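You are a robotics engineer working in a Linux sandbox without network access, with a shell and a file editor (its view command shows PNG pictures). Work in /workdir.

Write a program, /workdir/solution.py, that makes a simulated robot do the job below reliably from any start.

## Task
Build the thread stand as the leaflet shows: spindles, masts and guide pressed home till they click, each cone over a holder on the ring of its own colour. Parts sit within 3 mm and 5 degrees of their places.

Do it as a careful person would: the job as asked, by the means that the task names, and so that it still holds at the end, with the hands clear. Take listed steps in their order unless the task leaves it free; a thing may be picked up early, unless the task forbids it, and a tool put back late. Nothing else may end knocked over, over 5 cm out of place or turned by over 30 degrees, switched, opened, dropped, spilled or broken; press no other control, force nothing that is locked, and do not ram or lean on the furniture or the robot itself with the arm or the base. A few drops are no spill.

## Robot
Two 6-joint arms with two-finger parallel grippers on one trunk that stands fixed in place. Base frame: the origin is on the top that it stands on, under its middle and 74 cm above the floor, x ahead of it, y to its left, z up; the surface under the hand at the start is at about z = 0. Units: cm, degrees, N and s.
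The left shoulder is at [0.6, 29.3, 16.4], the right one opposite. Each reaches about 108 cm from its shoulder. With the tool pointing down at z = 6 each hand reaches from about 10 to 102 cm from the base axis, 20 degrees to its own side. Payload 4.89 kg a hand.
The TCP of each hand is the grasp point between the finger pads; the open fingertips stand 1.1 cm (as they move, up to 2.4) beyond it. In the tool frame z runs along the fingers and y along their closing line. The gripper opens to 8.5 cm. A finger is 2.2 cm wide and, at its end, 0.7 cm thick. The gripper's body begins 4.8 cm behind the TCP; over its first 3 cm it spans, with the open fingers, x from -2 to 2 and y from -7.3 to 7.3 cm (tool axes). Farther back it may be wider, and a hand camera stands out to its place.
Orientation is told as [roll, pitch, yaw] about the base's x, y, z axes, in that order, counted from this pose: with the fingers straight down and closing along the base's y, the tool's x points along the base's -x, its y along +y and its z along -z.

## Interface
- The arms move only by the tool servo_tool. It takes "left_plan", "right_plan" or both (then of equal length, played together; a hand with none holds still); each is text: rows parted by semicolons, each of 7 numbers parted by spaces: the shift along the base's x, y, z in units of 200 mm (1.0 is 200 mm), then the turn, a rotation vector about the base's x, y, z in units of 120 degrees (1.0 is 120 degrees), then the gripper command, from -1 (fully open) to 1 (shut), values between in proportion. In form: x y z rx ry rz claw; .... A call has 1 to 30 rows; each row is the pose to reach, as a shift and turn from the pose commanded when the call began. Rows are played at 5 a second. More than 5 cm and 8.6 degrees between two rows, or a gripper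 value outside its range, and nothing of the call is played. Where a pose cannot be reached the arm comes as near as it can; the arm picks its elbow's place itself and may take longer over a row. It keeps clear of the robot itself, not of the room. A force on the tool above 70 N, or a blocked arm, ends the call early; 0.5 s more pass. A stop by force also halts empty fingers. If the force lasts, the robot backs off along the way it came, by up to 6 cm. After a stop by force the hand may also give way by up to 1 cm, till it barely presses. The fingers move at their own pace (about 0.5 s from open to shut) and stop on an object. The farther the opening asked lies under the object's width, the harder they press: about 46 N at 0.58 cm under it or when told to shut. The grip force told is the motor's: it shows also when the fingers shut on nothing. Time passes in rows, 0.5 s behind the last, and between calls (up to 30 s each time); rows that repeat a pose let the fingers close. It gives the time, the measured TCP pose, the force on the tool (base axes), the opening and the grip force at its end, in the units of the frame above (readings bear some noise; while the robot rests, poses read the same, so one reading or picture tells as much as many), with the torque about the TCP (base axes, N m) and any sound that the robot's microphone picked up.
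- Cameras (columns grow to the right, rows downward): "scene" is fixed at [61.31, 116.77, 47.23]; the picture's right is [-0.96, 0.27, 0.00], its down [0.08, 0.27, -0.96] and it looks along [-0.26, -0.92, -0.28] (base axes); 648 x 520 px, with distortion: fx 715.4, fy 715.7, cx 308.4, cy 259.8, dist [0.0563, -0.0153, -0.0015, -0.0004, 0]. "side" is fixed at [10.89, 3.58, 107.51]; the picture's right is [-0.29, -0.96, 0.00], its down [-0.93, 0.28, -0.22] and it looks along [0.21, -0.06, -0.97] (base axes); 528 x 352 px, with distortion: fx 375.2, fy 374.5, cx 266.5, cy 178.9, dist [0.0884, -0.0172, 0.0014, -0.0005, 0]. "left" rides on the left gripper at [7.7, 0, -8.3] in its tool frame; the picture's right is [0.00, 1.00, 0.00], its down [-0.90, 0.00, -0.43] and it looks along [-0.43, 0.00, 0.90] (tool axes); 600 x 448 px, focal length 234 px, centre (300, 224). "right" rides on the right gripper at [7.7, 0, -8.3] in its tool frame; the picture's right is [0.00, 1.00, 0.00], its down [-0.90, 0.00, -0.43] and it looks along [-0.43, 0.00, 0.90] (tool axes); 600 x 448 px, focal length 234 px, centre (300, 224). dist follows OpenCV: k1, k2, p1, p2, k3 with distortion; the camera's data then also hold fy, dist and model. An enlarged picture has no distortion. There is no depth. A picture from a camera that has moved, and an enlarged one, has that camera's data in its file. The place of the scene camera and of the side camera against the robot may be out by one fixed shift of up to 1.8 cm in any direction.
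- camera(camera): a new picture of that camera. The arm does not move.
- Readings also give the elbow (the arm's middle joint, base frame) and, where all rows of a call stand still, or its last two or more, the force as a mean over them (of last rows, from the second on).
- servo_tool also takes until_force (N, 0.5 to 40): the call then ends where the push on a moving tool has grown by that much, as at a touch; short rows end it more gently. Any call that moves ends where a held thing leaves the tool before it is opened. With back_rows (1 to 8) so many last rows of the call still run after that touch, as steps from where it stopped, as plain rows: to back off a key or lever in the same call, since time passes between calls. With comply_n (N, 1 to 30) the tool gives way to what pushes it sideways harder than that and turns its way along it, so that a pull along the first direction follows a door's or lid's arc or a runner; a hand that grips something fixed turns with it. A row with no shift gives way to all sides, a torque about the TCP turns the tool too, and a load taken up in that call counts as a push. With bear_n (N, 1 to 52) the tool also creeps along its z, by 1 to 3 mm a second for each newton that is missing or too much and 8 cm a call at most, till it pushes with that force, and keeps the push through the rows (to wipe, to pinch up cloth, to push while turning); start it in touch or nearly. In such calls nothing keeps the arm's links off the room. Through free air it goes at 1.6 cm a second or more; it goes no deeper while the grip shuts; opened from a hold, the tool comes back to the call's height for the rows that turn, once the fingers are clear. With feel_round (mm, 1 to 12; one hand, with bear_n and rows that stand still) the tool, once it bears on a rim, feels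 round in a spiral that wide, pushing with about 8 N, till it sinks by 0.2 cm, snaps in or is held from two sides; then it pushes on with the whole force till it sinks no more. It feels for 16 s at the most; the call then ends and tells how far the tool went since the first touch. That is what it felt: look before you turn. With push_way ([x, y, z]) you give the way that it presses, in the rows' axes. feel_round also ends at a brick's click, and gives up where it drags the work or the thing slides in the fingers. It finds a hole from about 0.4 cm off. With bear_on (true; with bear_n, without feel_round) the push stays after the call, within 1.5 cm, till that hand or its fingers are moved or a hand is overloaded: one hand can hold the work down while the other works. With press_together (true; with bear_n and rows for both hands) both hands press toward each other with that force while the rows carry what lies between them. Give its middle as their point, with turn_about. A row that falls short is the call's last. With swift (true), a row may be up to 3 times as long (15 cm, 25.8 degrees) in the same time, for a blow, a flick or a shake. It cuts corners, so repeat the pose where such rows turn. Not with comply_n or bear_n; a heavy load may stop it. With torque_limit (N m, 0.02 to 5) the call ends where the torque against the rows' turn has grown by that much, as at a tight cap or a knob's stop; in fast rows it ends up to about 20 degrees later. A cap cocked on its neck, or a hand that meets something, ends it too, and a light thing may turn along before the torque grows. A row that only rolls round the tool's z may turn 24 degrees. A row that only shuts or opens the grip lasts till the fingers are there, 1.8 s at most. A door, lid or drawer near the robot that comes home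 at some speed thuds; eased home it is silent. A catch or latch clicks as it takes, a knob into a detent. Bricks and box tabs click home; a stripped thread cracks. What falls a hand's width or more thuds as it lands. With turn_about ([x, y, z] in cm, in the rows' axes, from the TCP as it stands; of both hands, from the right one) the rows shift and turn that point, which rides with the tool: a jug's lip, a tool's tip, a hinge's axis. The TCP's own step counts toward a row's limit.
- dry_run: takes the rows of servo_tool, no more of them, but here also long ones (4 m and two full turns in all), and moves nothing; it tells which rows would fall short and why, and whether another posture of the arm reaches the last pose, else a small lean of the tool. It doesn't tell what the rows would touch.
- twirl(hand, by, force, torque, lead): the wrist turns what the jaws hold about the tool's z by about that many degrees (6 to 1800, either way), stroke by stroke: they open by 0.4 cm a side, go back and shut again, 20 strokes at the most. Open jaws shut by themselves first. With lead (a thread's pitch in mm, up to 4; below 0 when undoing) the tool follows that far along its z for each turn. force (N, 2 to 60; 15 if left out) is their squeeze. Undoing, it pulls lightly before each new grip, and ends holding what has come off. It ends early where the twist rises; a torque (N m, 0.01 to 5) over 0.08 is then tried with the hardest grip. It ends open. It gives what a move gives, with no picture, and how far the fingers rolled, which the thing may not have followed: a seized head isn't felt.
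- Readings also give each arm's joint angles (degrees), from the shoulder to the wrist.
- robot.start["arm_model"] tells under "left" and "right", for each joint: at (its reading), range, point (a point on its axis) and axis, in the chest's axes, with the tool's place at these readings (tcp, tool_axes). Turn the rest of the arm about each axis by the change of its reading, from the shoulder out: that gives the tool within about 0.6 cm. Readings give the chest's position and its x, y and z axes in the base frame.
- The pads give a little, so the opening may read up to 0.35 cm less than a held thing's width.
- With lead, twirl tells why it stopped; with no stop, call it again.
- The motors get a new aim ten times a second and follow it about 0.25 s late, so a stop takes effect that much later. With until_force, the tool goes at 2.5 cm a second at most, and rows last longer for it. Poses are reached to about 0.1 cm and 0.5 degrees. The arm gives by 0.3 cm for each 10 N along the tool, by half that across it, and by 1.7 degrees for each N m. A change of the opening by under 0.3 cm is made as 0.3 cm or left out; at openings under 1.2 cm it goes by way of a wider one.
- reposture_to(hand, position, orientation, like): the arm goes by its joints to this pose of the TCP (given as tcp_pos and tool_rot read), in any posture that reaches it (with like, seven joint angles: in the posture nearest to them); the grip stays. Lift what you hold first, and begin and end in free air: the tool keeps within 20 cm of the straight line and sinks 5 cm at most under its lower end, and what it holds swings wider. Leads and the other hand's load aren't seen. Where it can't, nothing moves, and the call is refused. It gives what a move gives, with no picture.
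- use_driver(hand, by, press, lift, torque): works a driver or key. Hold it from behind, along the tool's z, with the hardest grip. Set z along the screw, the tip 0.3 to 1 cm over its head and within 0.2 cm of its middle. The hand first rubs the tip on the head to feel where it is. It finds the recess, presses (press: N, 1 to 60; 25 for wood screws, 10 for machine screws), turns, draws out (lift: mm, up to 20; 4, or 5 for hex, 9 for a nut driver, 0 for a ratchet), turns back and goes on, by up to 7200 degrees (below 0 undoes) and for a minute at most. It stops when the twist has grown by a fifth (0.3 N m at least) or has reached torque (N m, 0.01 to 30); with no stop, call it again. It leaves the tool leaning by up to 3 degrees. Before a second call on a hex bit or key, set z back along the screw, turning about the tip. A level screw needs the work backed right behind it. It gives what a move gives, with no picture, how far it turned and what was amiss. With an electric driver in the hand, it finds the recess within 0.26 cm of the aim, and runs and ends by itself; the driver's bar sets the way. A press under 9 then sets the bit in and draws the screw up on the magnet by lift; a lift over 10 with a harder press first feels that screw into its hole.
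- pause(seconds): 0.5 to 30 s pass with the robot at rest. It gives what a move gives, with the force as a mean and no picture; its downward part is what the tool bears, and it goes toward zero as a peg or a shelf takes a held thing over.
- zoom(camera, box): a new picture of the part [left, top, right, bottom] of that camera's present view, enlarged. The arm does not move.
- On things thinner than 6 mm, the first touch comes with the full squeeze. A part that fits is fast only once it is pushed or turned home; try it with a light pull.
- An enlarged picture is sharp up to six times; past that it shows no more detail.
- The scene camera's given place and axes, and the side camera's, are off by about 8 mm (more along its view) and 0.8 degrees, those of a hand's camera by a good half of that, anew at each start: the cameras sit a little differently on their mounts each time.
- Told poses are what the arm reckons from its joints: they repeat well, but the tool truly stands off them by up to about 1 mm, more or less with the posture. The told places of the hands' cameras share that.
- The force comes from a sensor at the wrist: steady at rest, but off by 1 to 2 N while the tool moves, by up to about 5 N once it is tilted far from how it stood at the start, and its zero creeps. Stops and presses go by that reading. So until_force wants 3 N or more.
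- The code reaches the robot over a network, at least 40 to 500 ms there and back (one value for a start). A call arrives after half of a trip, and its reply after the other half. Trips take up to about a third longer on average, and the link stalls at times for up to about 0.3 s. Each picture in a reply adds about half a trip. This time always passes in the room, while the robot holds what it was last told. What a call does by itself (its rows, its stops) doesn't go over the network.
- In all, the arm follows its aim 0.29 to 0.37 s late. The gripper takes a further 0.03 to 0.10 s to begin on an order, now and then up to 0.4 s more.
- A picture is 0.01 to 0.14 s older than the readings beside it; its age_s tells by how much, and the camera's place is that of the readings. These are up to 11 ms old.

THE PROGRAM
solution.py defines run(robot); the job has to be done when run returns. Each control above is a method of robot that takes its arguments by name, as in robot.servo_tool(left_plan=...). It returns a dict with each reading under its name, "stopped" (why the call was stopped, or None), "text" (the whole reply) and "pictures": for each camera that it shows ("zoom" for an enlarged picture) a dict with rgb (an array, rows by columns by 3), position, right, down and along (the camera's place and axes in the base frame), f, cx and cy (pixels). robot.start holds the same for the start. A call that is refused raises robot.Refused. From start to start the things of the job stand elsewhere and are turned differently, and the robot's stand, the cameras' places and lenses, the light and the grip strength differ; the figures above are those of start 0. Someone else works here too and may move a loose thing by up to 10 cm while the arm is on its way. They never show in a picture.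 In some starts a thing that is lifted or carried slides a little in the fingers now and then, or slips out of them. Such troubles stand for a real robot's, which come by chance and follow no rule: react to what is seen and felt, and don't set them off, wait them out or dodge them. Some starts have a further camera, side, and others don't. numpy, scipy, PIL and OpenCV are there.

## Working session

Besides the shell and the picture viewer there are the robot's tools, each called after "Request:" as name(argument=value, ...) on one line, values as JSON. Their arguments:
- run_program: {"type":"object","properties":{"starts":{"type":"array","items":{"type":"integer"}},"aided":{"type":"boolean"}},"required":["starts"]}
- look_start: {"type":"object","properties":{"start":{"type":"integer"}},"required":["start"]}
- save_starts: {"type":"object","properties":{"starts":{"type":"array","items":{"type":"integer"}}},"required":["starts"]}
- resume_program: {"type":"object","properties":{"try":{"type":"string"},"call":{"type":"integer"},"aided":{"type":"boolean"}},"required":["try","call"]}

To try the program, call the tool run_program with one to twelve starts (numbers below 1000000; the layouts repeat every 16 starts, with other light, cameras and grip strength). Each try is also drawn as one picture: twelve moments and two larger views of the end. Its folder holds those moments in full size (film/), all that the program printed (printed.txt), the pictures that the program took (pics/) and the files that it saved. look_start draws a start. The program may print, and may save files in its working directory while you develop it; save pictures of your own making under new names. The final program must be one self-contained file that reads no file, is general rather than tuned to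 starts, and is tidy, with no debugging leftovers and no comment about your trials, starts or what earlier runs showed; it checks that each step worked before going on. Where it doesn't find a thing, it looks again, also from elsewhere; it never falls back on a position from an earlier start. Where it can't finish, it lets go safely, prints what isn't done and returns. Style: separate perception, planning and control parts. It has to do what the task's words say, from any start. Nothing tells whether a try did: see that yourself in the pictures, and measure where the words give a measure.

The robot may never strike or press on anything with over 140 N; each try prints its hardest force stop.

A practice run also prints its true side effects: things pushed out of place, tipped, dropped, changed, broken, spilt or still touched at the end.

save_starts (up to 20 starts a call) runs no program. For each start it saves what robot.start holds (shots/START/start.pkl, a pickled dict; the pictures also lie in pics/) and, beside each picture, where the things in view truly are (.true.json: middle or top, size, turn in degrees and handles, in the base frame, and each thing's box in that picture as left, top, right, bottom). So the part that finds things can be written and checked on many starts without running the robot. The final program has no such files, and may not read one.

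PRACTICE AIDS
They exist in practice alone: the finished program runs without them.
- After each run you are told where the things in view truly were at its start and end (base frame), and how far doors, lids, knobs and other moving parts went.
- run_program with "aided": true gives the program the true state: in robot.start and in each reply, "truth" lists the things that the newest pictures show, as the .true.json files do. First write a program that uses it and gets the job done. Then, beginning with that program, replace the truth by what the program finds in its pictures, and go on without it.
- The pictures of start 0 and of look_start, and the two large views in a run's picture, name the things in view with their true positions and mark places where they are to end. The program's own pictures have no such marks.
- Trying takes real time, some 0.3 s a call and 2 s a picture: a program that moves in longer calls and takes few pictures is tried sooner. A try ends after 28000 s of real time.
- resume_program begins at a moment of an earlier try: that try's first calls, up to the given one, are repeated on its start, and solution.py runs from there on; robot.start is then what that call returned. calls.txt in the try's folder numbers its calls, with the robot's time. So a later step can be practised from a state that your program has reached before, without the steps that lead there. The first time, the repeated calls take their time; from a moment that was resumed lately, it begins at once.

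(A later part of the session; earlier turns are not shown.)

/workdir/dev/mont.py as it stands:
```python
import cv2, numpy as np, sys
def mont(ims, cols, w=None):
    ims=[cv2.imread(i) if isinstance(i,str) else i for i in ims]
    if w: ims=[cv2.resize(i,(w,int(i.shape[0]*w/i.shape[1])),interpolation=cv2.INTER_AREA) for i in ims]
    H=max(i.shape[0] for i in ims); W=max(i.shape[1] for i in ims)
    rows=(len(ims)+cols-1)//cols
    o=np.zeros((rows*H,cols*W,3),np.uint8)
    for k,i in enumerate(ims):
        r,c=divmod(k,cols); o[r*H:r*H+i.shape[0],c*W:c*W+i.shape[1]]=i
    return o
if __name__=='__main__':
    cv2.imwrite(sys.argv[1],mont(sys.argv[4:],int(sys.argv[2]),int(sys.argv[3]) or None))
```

View /workdir/dev/a.png

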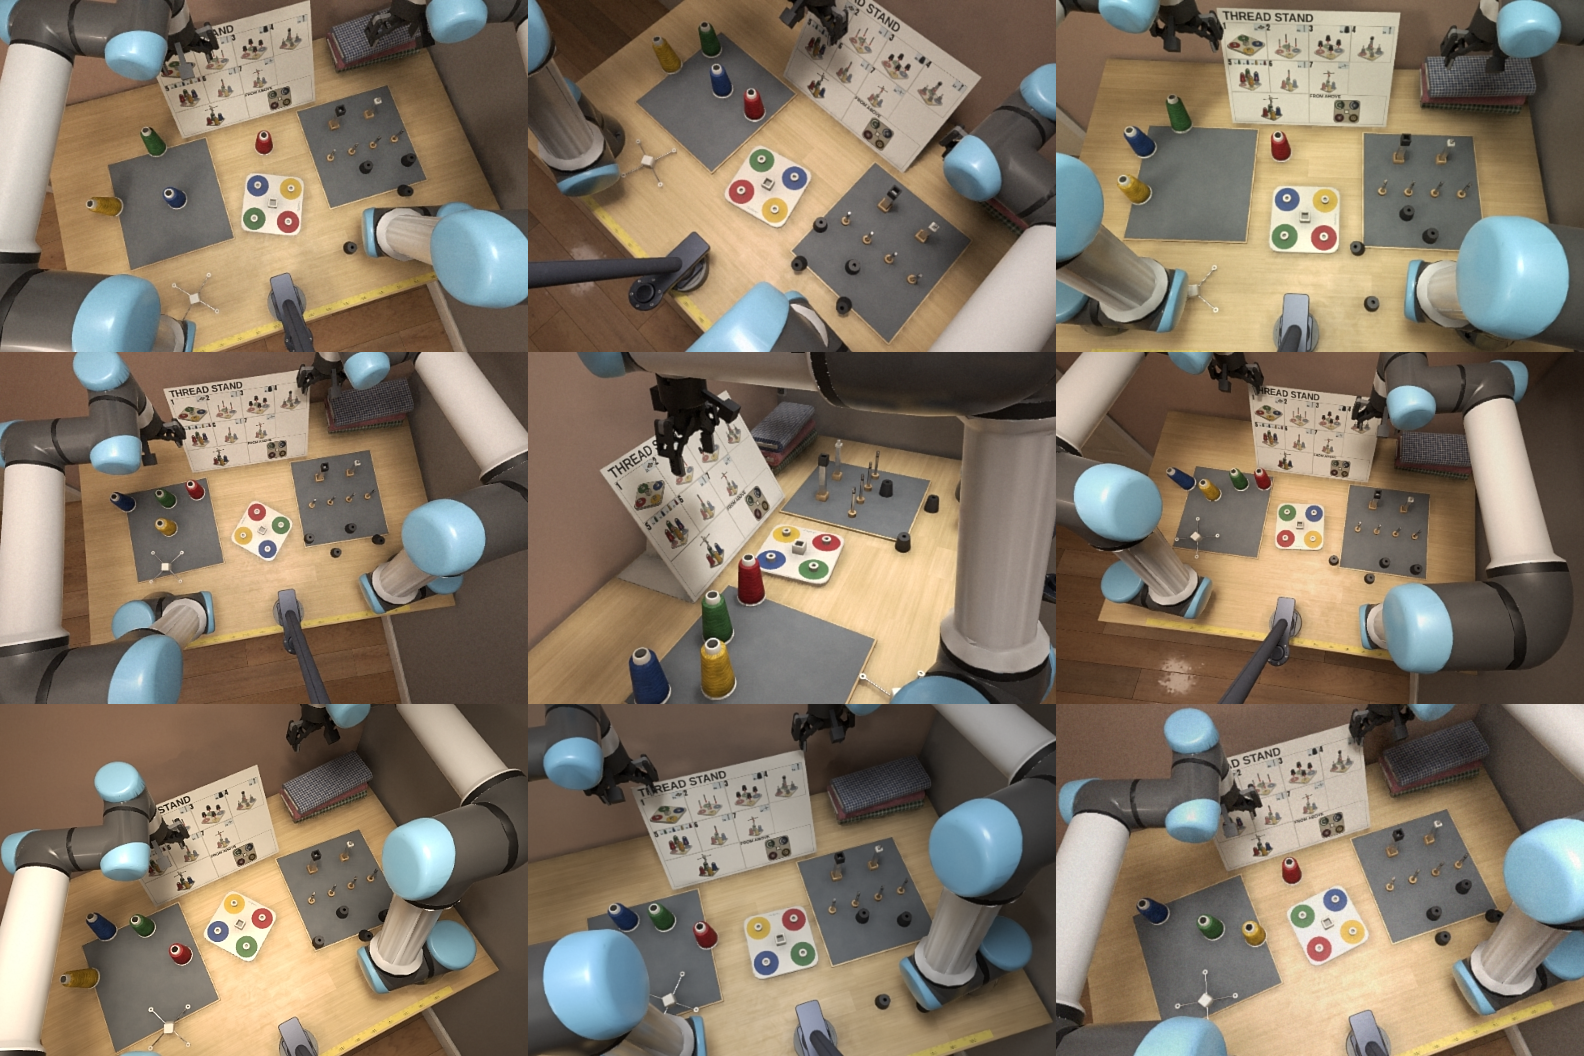

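View /workdir/dev/b.png

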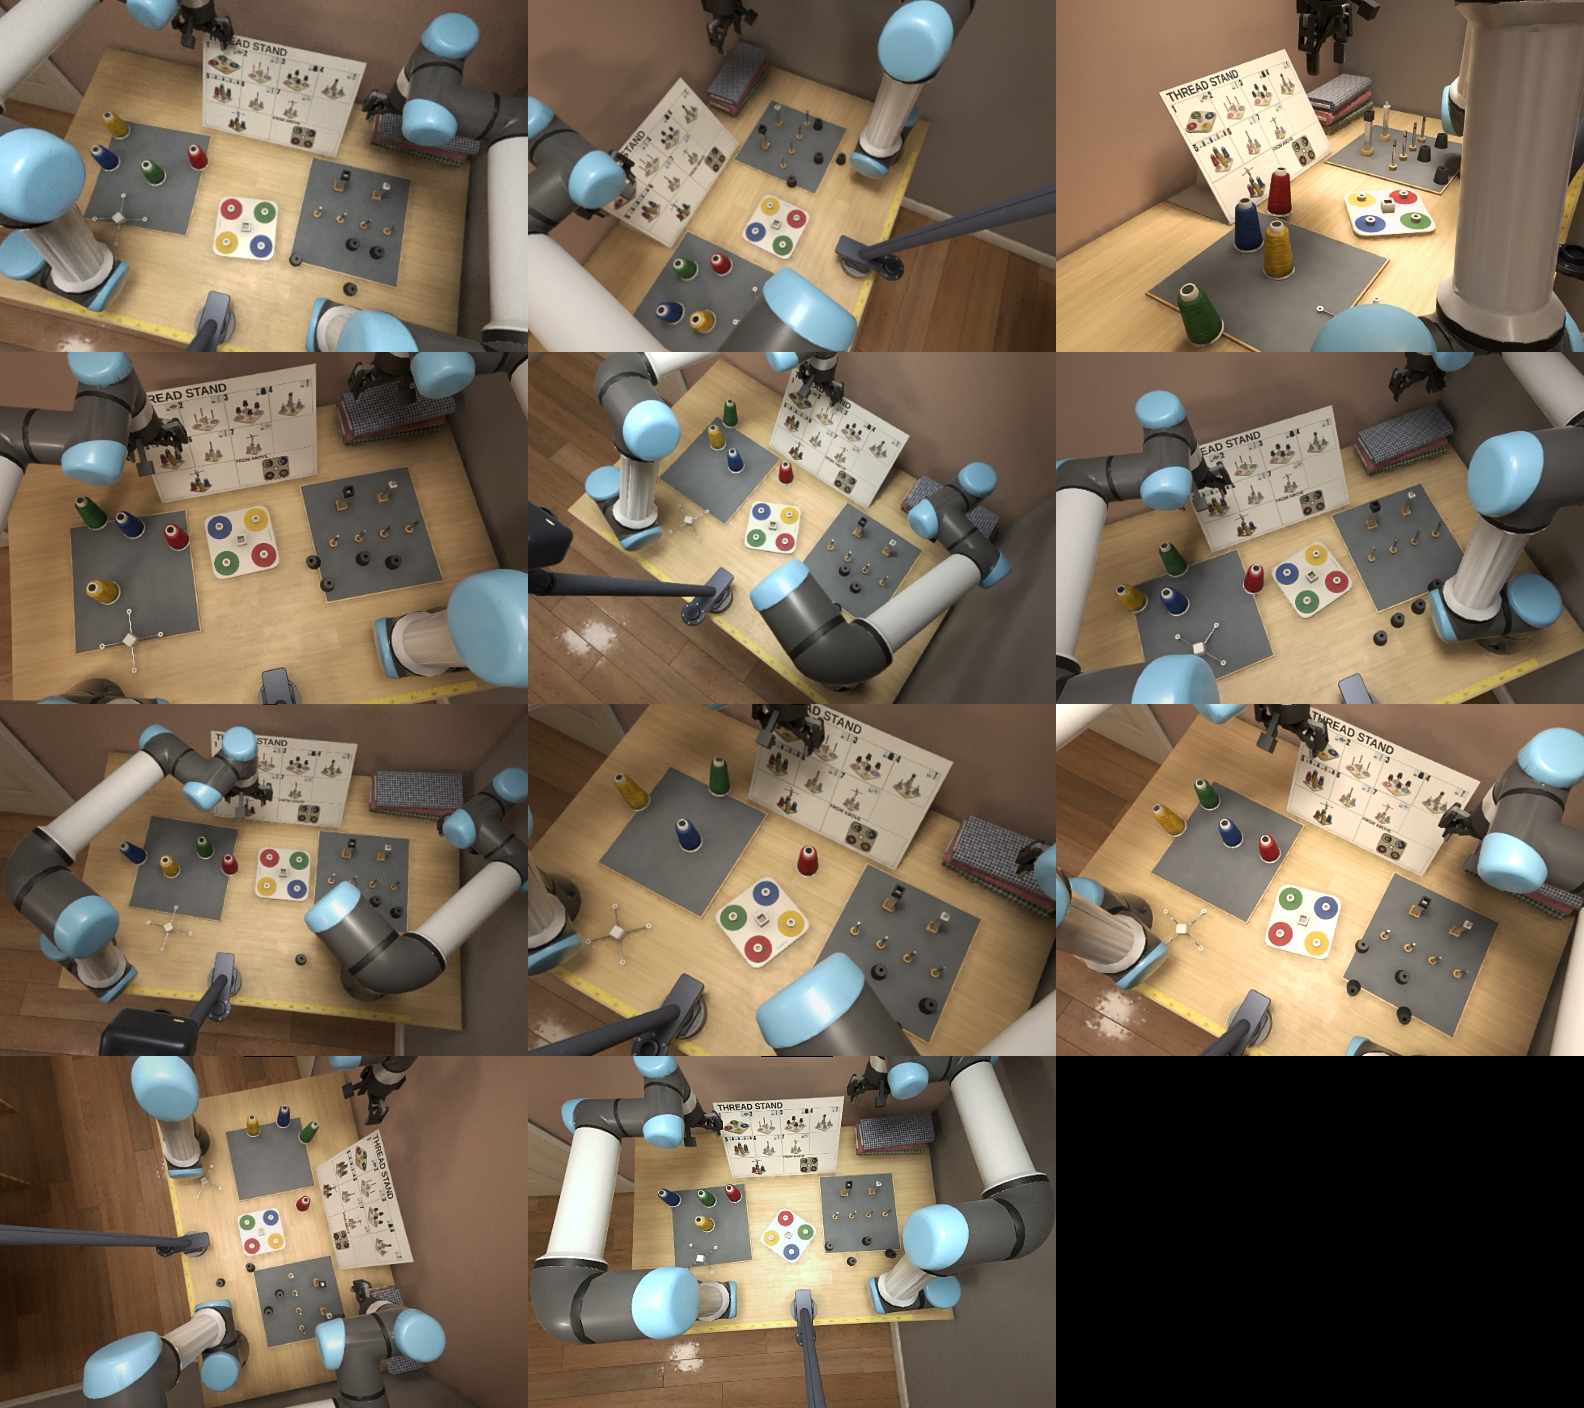

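View /workdir/dev/c.png

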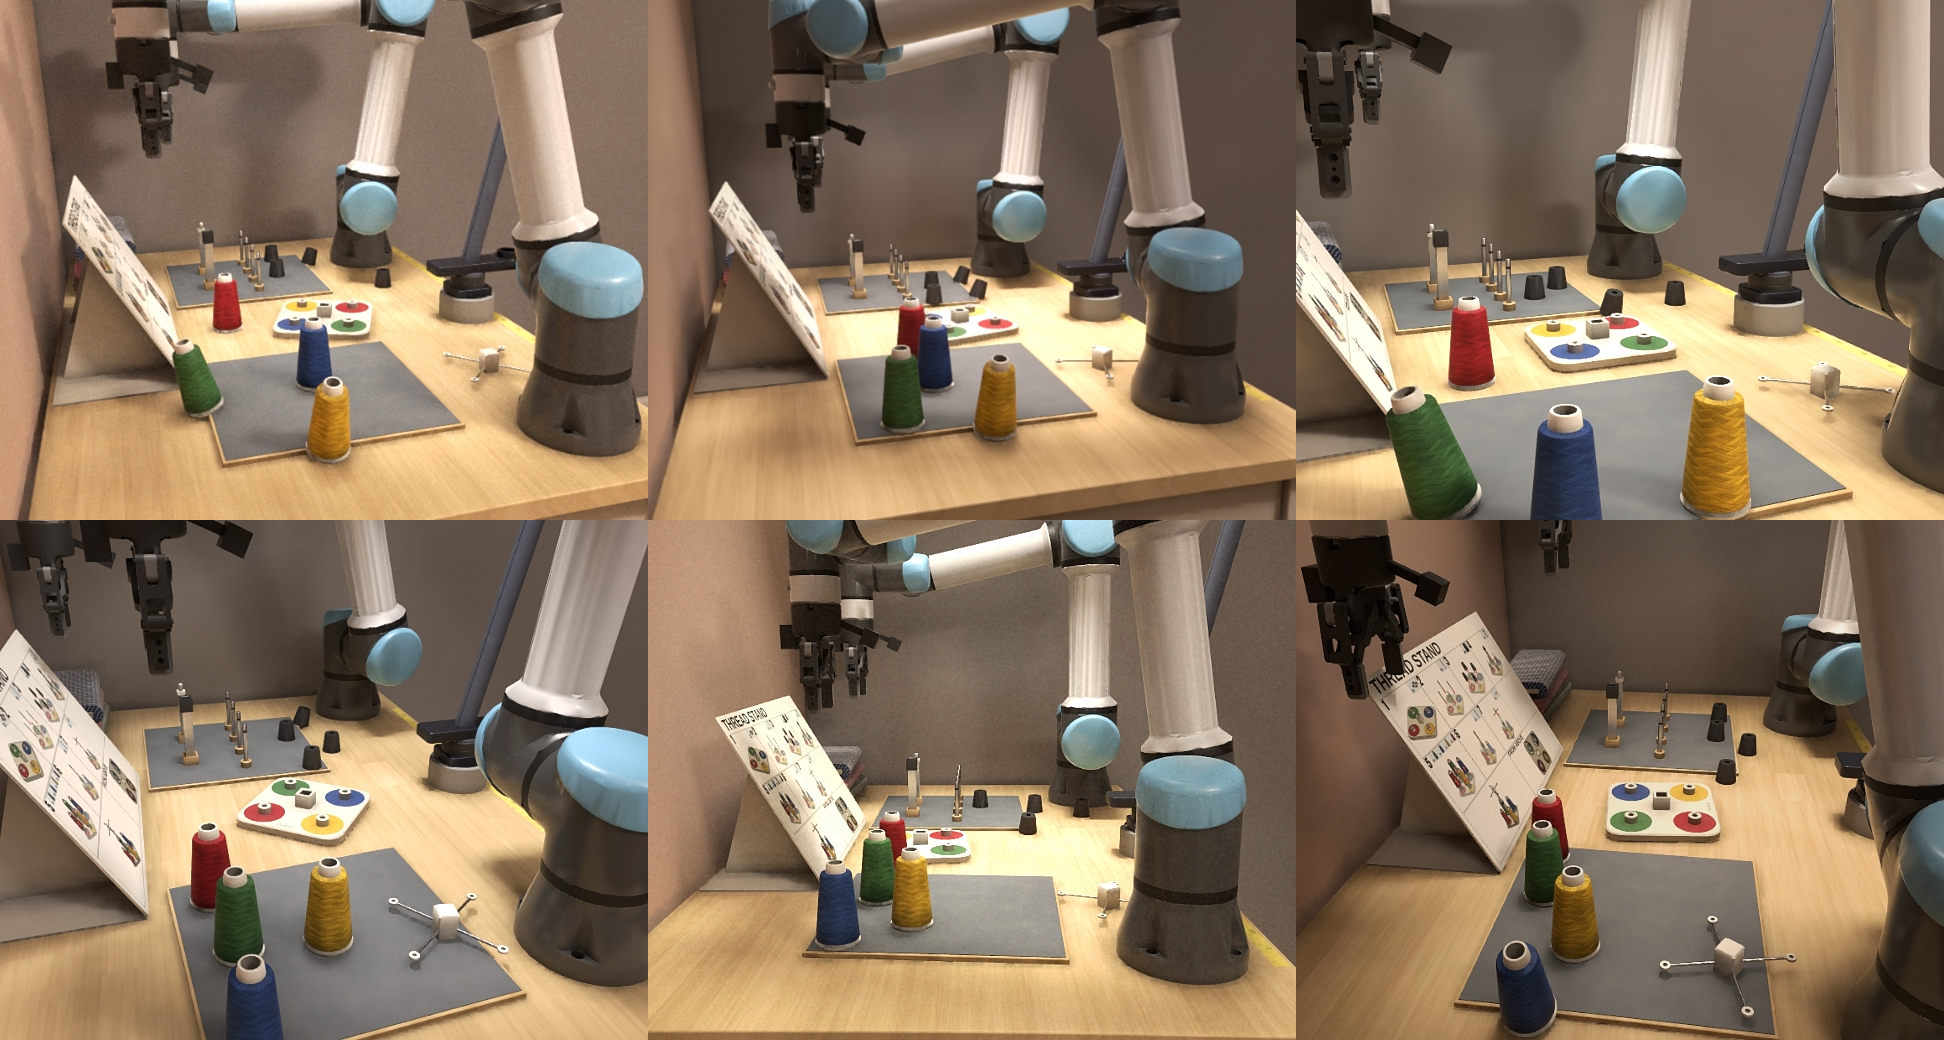

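```bash
cd /workdir; cat > dev/lib0.py <<'E'
import numpy as np, cv2, pickle
from scipy.spatial.transform import Rotation as Rot
DOWN=np.diag([-1.,1.,-1.])
def rpy2R(r): return Rot.from_euler('xyz',r,degrees=True).as_matrix()@DOWN
class Arm:
    def __init__(s,robot,side):
        s.r=robot; s.side=side; s.last=robot.start
        s.p=np.array(robot.start[side+'_tcp_pos'],float); s.R=rpy2R(robot.start[side+'_tool_rot']); s.g=-1.
    def read(s,k): return np.array(s.last[s.side+'_'+k],float)
    def move(s,p=None,R=None,g=None,step=4.,dstep=8.,hold=0,**kw):
        p=s.p if p is None else np.array(p,float); R=s.R if R is None else R
        if g is not None: s.g=g
        while True:
            d=p-s.p; rv=Rot.from_matrix(R@s.R.T).as_rotvec(degrees=True)
            n=int(max(1,np.ceil(np.linalg.norm(d)/step),np.ceil(np.linalg.norm(rv)/dstep)))
            m=min(n,30-hold)
            rows=[list(d*k/n/20)+list(rv*k/n/120)+[s.g] for k in range(1,m+1)]
            rows+=[rows[-1]]*hold
            s.last=s.r.servo_tool(**{s.side+'_plan':';'.join(' '.join('%.5f'%v for v in r) for r in rows)},**kw)
            s.p=s.p+d*m/n; s.R=Rot.from_rotvec(rv*m/n,degrees=True).as_matrix()@s.R
            if s.last['stopped']:
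                print('STOP',s.last['stopped']); s.p=s.read('tcp_pos'); s.R=rpy2R(s.read('tool_rot')); break
            if m==n: break
        return s.last
def proj(pic,P):
    d=np.array(P,float)-pic['position']
    z=d@pic['along']; return np.array([pic['cx']+pic['f']*(d@pic['right'])/z,pic['cy']+pic['f']*(d@pic['down'])/z]),z
def zoom_at(robot,cam,pic,P,size):
    u,z=proj(pic,P); h=size/2*pic['f']/z
    H,W=pic['rgb'].shape[:2]
    box=[max(0,u[0]-h),max(0,u[1]-h),min(W,u[0]+h),min(H,u[1]+h)]
    r=robot.zoom(camera=cam,box=[int(b) for b in box]); return r
E
cat dev/lib0.py - > solution.py <<'E'
def run(robot):
    L=Arm(robot,'left'); R=Arm(robot,'right')
    print(robot.start.keys())
    r=L.move([45,-5,38],rpy2R([0,-20,0]))
    print(r['text']); print(r.keys(), r['pictures'].keys())
    r=robot.camera(camera='left'); print(r['text']); print(r.keys(), r['pictures'].keys())
    for box in ([100,0,500,300],[150,30,300,142],[300,30,450,142],[150,130,300,242],[300,130,450,242],[250,100,300,200]):
        r=robot.zoom(camera='left',box=box); print(r['text']); print({k:(v if k!='rgb' else v.shape) for k,v in r['pictures']['zoom'].items()})
    r=L.move([30,-4.4,14],rpy2R([0,0,0]))
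    pic=robot.camera(camera='left')['pictures']['left']
    zoom_at(robot,'left',pic,[26.5,-4.4,1.8],24)
    zoom_at(robot,'left',pic,[26.5,-4.4,3],6)
    print(robot.dry_run(left_plan='0 0 0.5 0 0 1 -1')['text'])
    print(robot.pause(seconds=0.5)['text'])
    L.move([30,20,30])
    for cam in ('scene',):
        pic=robot.camera(camera=cam)['pictures'][cam]
        for P,s in (([44,-29,7],18),([34.5,-24.6,5],16),([26.5,-4.4,1.8],22),([8.1,23,1.6],18),([35.7,21.4,5.9],14)):
            zoom_at(robot,cam,pic,P,s)
E
```

```text
(no output)
```

Request:
run_program(starts=[0], aided=true)

```text
start 0: the program ran to its end; ended at 10 s after 21 calls; force stops 0; side effects: none; picture: runs/002_start0/film.png
truly, at the start (base frame, cm): thread stand base middle [26.5, -4.4, 1.8], turned -23.0 degrees; cone holder middle [8.4, -21.3, 1.8], turned 81.0 degrees; thread cone middle [44.0, -7.1, 5.1], turned 35.0 degrees; cone holder middle [28.7, -33.5, 2.6], turned 144.0 degrees; thread cone middle [38.9, 40.0, 5.6], turned 120.0 degrees; cone holder middle [18.8, -41.6, 2.2], turned 33.0 degrees; thread cone middle [35.7, 21.4, 5.9], turned 170.0 degrees; cone holder middle [27.2, -45.8, 2.6], turned 110.0 degrees; thread cone middle [53.4, 23.3, 5.6], turned -102.0 degrees; spindle middle [34.5, -24.6, 4.9], turned 90.0 degrees; spindle middle [34.5, -31.2, 4.9], turned 90.0 degrees; spindle middle [34.5, -37.8, 4.9], turned 90.0 degrees; spindle middle [34.5, -44.4, 4.9], turned 90.0 degrees; thick mast middle [44.0, -29.0, 7.0], turned -90.0 degrees; thin mast middle [44.0, -40.0, 6.7], turned -90.0 degrees; thread guide middle [8.1, 23.0, 1.6], turned -91.0 degrees
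truly, at the end (base frame, cm): thread stand base middle [26.5, -4.4, 1.8], turned -23.0 degrees; cone holder middle [8.4, -21.3, 1.8], turned 81.0 degrees; thread cone middle [44.0, -7.1, 5.1], turned 35.0 degrees; cone holder middle [28.7, -33.5, 2.6], turned 144.0 degrees; thread cone middle [38.9, 40.0, 5.6], turned 120.0 degrees; cone holder middle [18.8, -41.6, 2.2], turned 33.0 degrees; thread cone middle [35.7, 21.4, 5.9], turned 170.0 degrees; cone holder middle [27.2, -45.8, 2.6], turned 110.0 degrees; thread cone middle [53.4, 23.3, 5.6], turned -102.0 degrees; spindle middle [34.5, -24.6, 4.9], turned 90.0 degrees; spindle middle [34.5, -31.2, 4.9], turned 90.0 degrees; spindle middle [34.5, -37.8, 4.9], turned 90.0 degrees; spindle middle [34.5, -44.4, 4.9], turned 90.0 degrees; thick mast middle [44.0, -29.0, 7.0], turned -90.0 degrees; thin mast middle [44.0, -40.0, 6.7], turned -90.0 degrees; thread guide middle [8.1, 23.0, 1.6], turned -91.0 degrees
95, -5.19, 43.12]), 'right': array([-0.0024,  1.    , -0.0028]), 'down': array([0.703 , 0.0037, 0.7112]), 'along': array([ 7.112e-01, -3.000e-04, -7.030e-01]), 'f': 349.5, 'cx': 300.0, 'cy': 334.5, 'age_s': 0.043, 'rgb': (448, 600, 3)}
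4.00 times; it has an f, cx and cy of its own
{'position': array([34.96, -5.18, 43.12]), 'right': array([-0.0023,  1.    , -0.0029]), 'down': array([0.7033, 0.0037, 0.7109]), 'along': array([ 7.109e-01, -5.000e-04, -7.033e-01]), 'f': 936.0, 'cx': 600.0, 'cy': 776.0, 'age_s': 0.036, 'rgb': (448, 600, 3)}
4.00 times; it has an f, cx and cy of its own
{'position': array([34.96, -5.18, 43.12]), 'right': array([-0.0022,  1.    , -0.003 ]), 'down': array([0.7034, 0.0037, 0.7108]), 'along': array([ 7.108e-01, -6.000e-04, -7.034e-01]), 'f': 936.0, 'cx': 0.0, 'cy': 776.0, 'age_s': 0.03, 'rgb': (448, 600, 3)}
4.00 times; it has an f, cx and cy of its own
{'position': array([34.96, -5.18, 43.12]), 'right': array([-0.0022,  1.    , -0.003 ]), 'down': array([0.7035, 0.0037, 0.7107]), 'along': array([ 7.107e-01, -6.000e-04, -7.035e-01]), 'f': 936.0, 'cx': 600.0, 'cy': 376.0, 'age_s': 0.023, 'rgb': (448, 600, 3)}
4.00 times; it has an f, cx and cy of its own
{'position': array([34.96, -5.18, 43.12]), 'right': array([-0.0022,  1.    , -0.003 ]), 'down': array([0.7036, 0.0037, 0.7106]), 'along': array([ 7.106e-01, -6.000e-04, -7.036e-01]), 'f': 936.0, 'cx': 0.0, 'cy': 376.0, 'age_s': 0.017, 'rgb': (448, 600, 3)}
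4.48 times; it has an f, cx and cy of its own
{'position': array([34.96, -5.18, 43.12]), 'right': array([-0.0022,  1.    , -0.003 ]), 'down': array([0.7036, 0.0037, 0.7106]), 'along': array([ 7.106e-01, -6.000e-04, -7.036e-01]), 'f': 1048.4, 'cx': 412.0, 'cy': 555.5, 'age_s': 0.031, 'rgb': (448, 600, 3)}
every row is in reach
t: 6.7
left_tcp_pos: [29.96, -4.4, 14.02]
left_tool_rot: [0.0, 0.0, 0.2]
left_force: [0.9, 0.3, 0.2]
left_mean force: [0.82, 0.63, -0.07]
left_torque: [-0.04, 0.11, 0.01]
left_opening: 8.5
left_finger_force: 0.1
left_joint angles: [47.8, 9.3, 0.0, 111.6, 120.9, 90.0, 48.1]
left_elbow: [10.1, 36.5, 58.3]
right_tcp_pos: [50.33, -39.47, 31.59]
right_tool_rot: [-0.1, 0.0, 0.1]
right_force: [0.3, 0.0, 0.2]
right_mean force: [0.23, -0.06, 0.07]
right_torque: [-0.01, 0.05, -0.02]
right_opening: 8.5
right_finger_force: 0.1
right_joint angles: [-14.2, -9.2, 0.0, 102.9, 93.8, 90.1, -14.3]
right_elbow: [-0.4, -39.67, 58.4]
chest position: [0.02, -0.01, 16.41]
chest axes: [[1.0, 0.0, 0.0], [0.0, 1.0, 0.0], [0.0, 0.0, 1.0]]
```

```bash
cd /workdir; ls -R runs/002_start0; head -c 5000 runs/002_start0/printed.txt; cat runs/002_start0/calls.txt | cut -c1-200
```

```text
runs/002_start0:
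calls.txt
film
film.png
pics
printed.txt
solution.py

runs/002_start0/film:
00_0s.png
01_0s.png
02_5s.png
03_5s.png
04_5s.png
05_5s.png
06_9s.png
07_9s.png
08_9s.png
09_9s.png
10_10s.png
11_10s.png

runs/002_start0/pics:
000_left.json
000_left.png
000_right.json
000_right.png
000_scene.json
000_scene.png
000_side.json
000_side.png
002_left.json
002_left.png
003_zoom.json
003_zoom.png
004_zoom.json
004_zoom.png
005_zoom.json
005_zoom.png
006_zoom.json
006_zoom.png
007_zoom.json
007_zoom.png
008_zoom.json
008_zoom.png
011_left.json
011_left.png
012_zoom.json
012_zoom.png
013_zoom.json
013_zoom.png
017_scene.json
017_scene.png
018_zoom.json
018_zoom.png
019_zoom.json
019_zoom.png
020_zoom.json
020_zoom.png
021_zoom.json
021_zoom.png
022_zoom.json
022_zoom.png
dict_keys(['stopped', 'text', 't', 'left_tcp_pos', 'left_tool_rot', 'left_force', 'left_torque', 'left_opening', 'left_finger_force', 'left_joint angles', 'left_elbow', 'right_tcp_pos', 'right_tool_rot', 'right_force', 'right_torque', 'right_opening', 'right_finger_force', 'right_joint angles', 'right_elbow', 'chest position', 'chest axes', 'truth', 'pictures', 'arm_model'])
t: 1.5
left_tcp_pos: [44.98, -5.03, 38.02]
left_tool_rot: [0.1, -19.9, 0.2]
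left_force: [-0.1, -0.2, 0.1]
left_torque: [0.03, 0.02, 0.02]
left_opening: 8.5
left_finger_force: 0.1
left_joint angles: [43.1, 7.8, 0.0, 82.7, 105.2, 103.6, 41.5]
left_elbow: [9.7, 37.59, 58.5]
right_tcp_pos: [50.32, -39.47, 31.59]
right_tool_rot: [-0.1, 0.0, 0.1]
right_force: [0.3, 0.0, 0.1]
right_torque: [0.0, 0.05, -0.01]
right_opening: 8.5
right_finger_force: 0.1
right_joint angles: [-14.2, -9.2, 0.0, 102.9, 93.8, 90.1, -14.3]
right_elbow: [-0.4, -39.67, 58.4]
left joints allow a turn about the tool's z of: [210.0, -130.0]
chest position: [0.02, -0.01, 16.41]
chest axes: [[1.0, 0.0, 0.0], [0.0, 1.0, 0.0], [0.0, 0.0, 1.0]]
dict_keys(['stopped', 'text', 't', 'left_tcp_pos', 'left_tool_rot', 'left_force', 'left_torque', 'left_opening', 'left_finger_force', 'left_joint angles', 'left_elbow', 'right_tcp_pos', 'right_tool_rot', 'right_force', 'right_torque', 'right_opening', 'right_finger_force', 'right_joint angles', 'right_elbow', "left joints allow a turn about the tool's z of", 'chest position', 'chest axes', 'truth', 'pictures']) dict_keys([])
taken
dict_keys(['stopped', 'text', 'taken', 'truth', 'pictures']) dict_keys(['left'])
1.49 times; it has an f, cx and cy of its own
{'position': array([34.95, -5.19, 43.12]), 'right': array([-0.0024,  1.    , -0.0028]), 'down': array([0.703 , 0.0037, 0.7112]), 'along': array([ 7.112e-01, -3.000e-04, -7.030e-01]), 'f': 349.5, 'cx': 300.0, 'cy': 334.5, 'age_s': 0.043, 'rgb': (448, 600, 3)}
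4.00 times; it has an f, cx and cy of its own
{'position': array([34.96, -5.18, 43.12]), 'right': array([-0.0023,  1.    , -0.0029]), 'down': array([0.7033, 0.0037, 0.7109]), 'along': array([ 7.109e-01, -5.000e-04, -7.033e-01]), 'f': 936.0, 'cx': 600.0, 'cy': 776.0, 'age_s': 0.036, 'rgb': (448, 600, 3)}
4.00 times; it has an f, cx and cy of its own
{'position': array([34.96, -5.18, 43.12]), 'right': array([-0.0022,  1.    , -0.003 ]), 'down': array([0.7034, 0.0037, 0.7108]), 'along': array([ 7.108e-01, -6.000e-04, -7.034e-01]), 'f': 936.0, 'cx': 0.0, 'cy': 776.0, 'age_s': 0.03, 'rgb': (448, 600, 3)}
4.00 times; it has an f, cx and cy of its own
{'position': array([34.96, -5.18, 43.12]), 'right': array([-0.0022,  1.    , -0.003 ]), 'down': array([0.7035, 0.0037, 0.7107]), 'along': array([ 7.107e-01, -6.000e-04, -7.035e-01]), 'f': 936.0, 'cx': 600.0, 'cy': 376.0, 'age_s': 0.023, 'rgb': (448, 600, 3)}
4.00 times; it has an f, cx and cy of its own
{'position': array([34.96, -5.18, 43.12]), 'right': array([-0.0022,  1.    , -0.003 ]), 'down': array([0.7036, 0.0037, 0.7106]), 'along': array([ 7.106e-01, -6.000e-04, -7.036e-01]), 'f': 936.0, 'cx': 0.0, 'cy': 376.0, 'age_s': 0.017, 'rgb': (448, 600, 3)}
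4.48 times; it has an f, cx and cy of its own
{'position': array([34.96, -5.18, 43.12]), 'right': array([-0.0022,  1.    , -0.003 ]), 'down': array([0.7036, 0.0037, 0.7106]), 'along': array([ 7.106e-01, -6.000e-04, -7.036e-01]), 'f': 1048.4, 'cx': 412.0, 'cy': 555.5, 'age_s': 0.031, 'rgb': (448, 600, 3)}
every row is in reach
t: 6.7
left_tcp_pos: [29.96, -4.4, 14.02]
left_tool_rot: [0.0, 0.0, 0.2]
left_force: [0.9, 0.3, 0.2]
left_mean force: [0.82, 0.63, -0.07]
left_torque: [-0.04, 0.11, 0.01]
left_opening: 8.5
left_finger_force: 0.1
left_joint angles: [47.8, 9.3, 0.0, 111.6, 120.9, 90.0, 48.1]
left_elbow: [10.1, 36.5, 58.3]
right_tcp_pos: [50.33, -39.47, 31.59]
right_tool_rot: [-0.1, 0.0, 0.1]
right_force: [0.3, 0.0, 0.2]
right_mean force: [0.23, -0.06, 0.07]
right_torque: [-0.01, 0.05, -0.02]
right_opening: 8.5
right_finger_force: 0.1
right_joint angles: [-14.2, -9.2, 0.0, 102.9, 93.8, 90.1, -14.3]
right_elbow: [-0.4, -39.67, 58.4]
chest position: [0.02, -0.01, 16.41]
chest axes: [[1.0, 0.0, 0.0], [0.0, 1.0, 0.0], [0.0, 0.0, 1.0]]
1 1.5 s servo_tool
2 1.7 s camera
3 1.9 s zoom
4 2.0 s zoom
5 2.2 s zoom
6 2.3 s zoom
7 2.5 s zoom
8 2.7 s zoom
9 5.1 s servo_tool
10 5.2 s camera
11 5.3 s zoom
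12 5.5 s zoom
13 5.6 s dry_run
14 6.7 s pause
15 9.1 s servo_tool
16 9.2 s camera
17 9.4 s zoom
18 9.5 s zoom
19 9.7 s zoom
20 9.9 s zoom
21 10.1 s zoom
```

```bash
cd /workdir; python3 - <<'E'
import cv2,sys
sys.path.insert(0,'dev')
from mont import mont
p='runs/002_start0/pics/'
a=mont([p+f'00{i}_zoom.png' for i in (4,5,6,7)],2)
cv2.imwrite('dev/a.png',cv2.resize(a[::-1,::-1],None,fx=1.5,fy=1.5,interpolation=cv2.INTER_CUBIC))
cv2.imwrite('dev/b.png',mont([p+f for f in ('011_left.png','012_zoom.png','013_zoom.png','018_zoom.png','019_zoom.png','020_zoom.png','021_zoom.png','022_zoom.png','002_left.png')],3))
E
```

```text
(no output)
```

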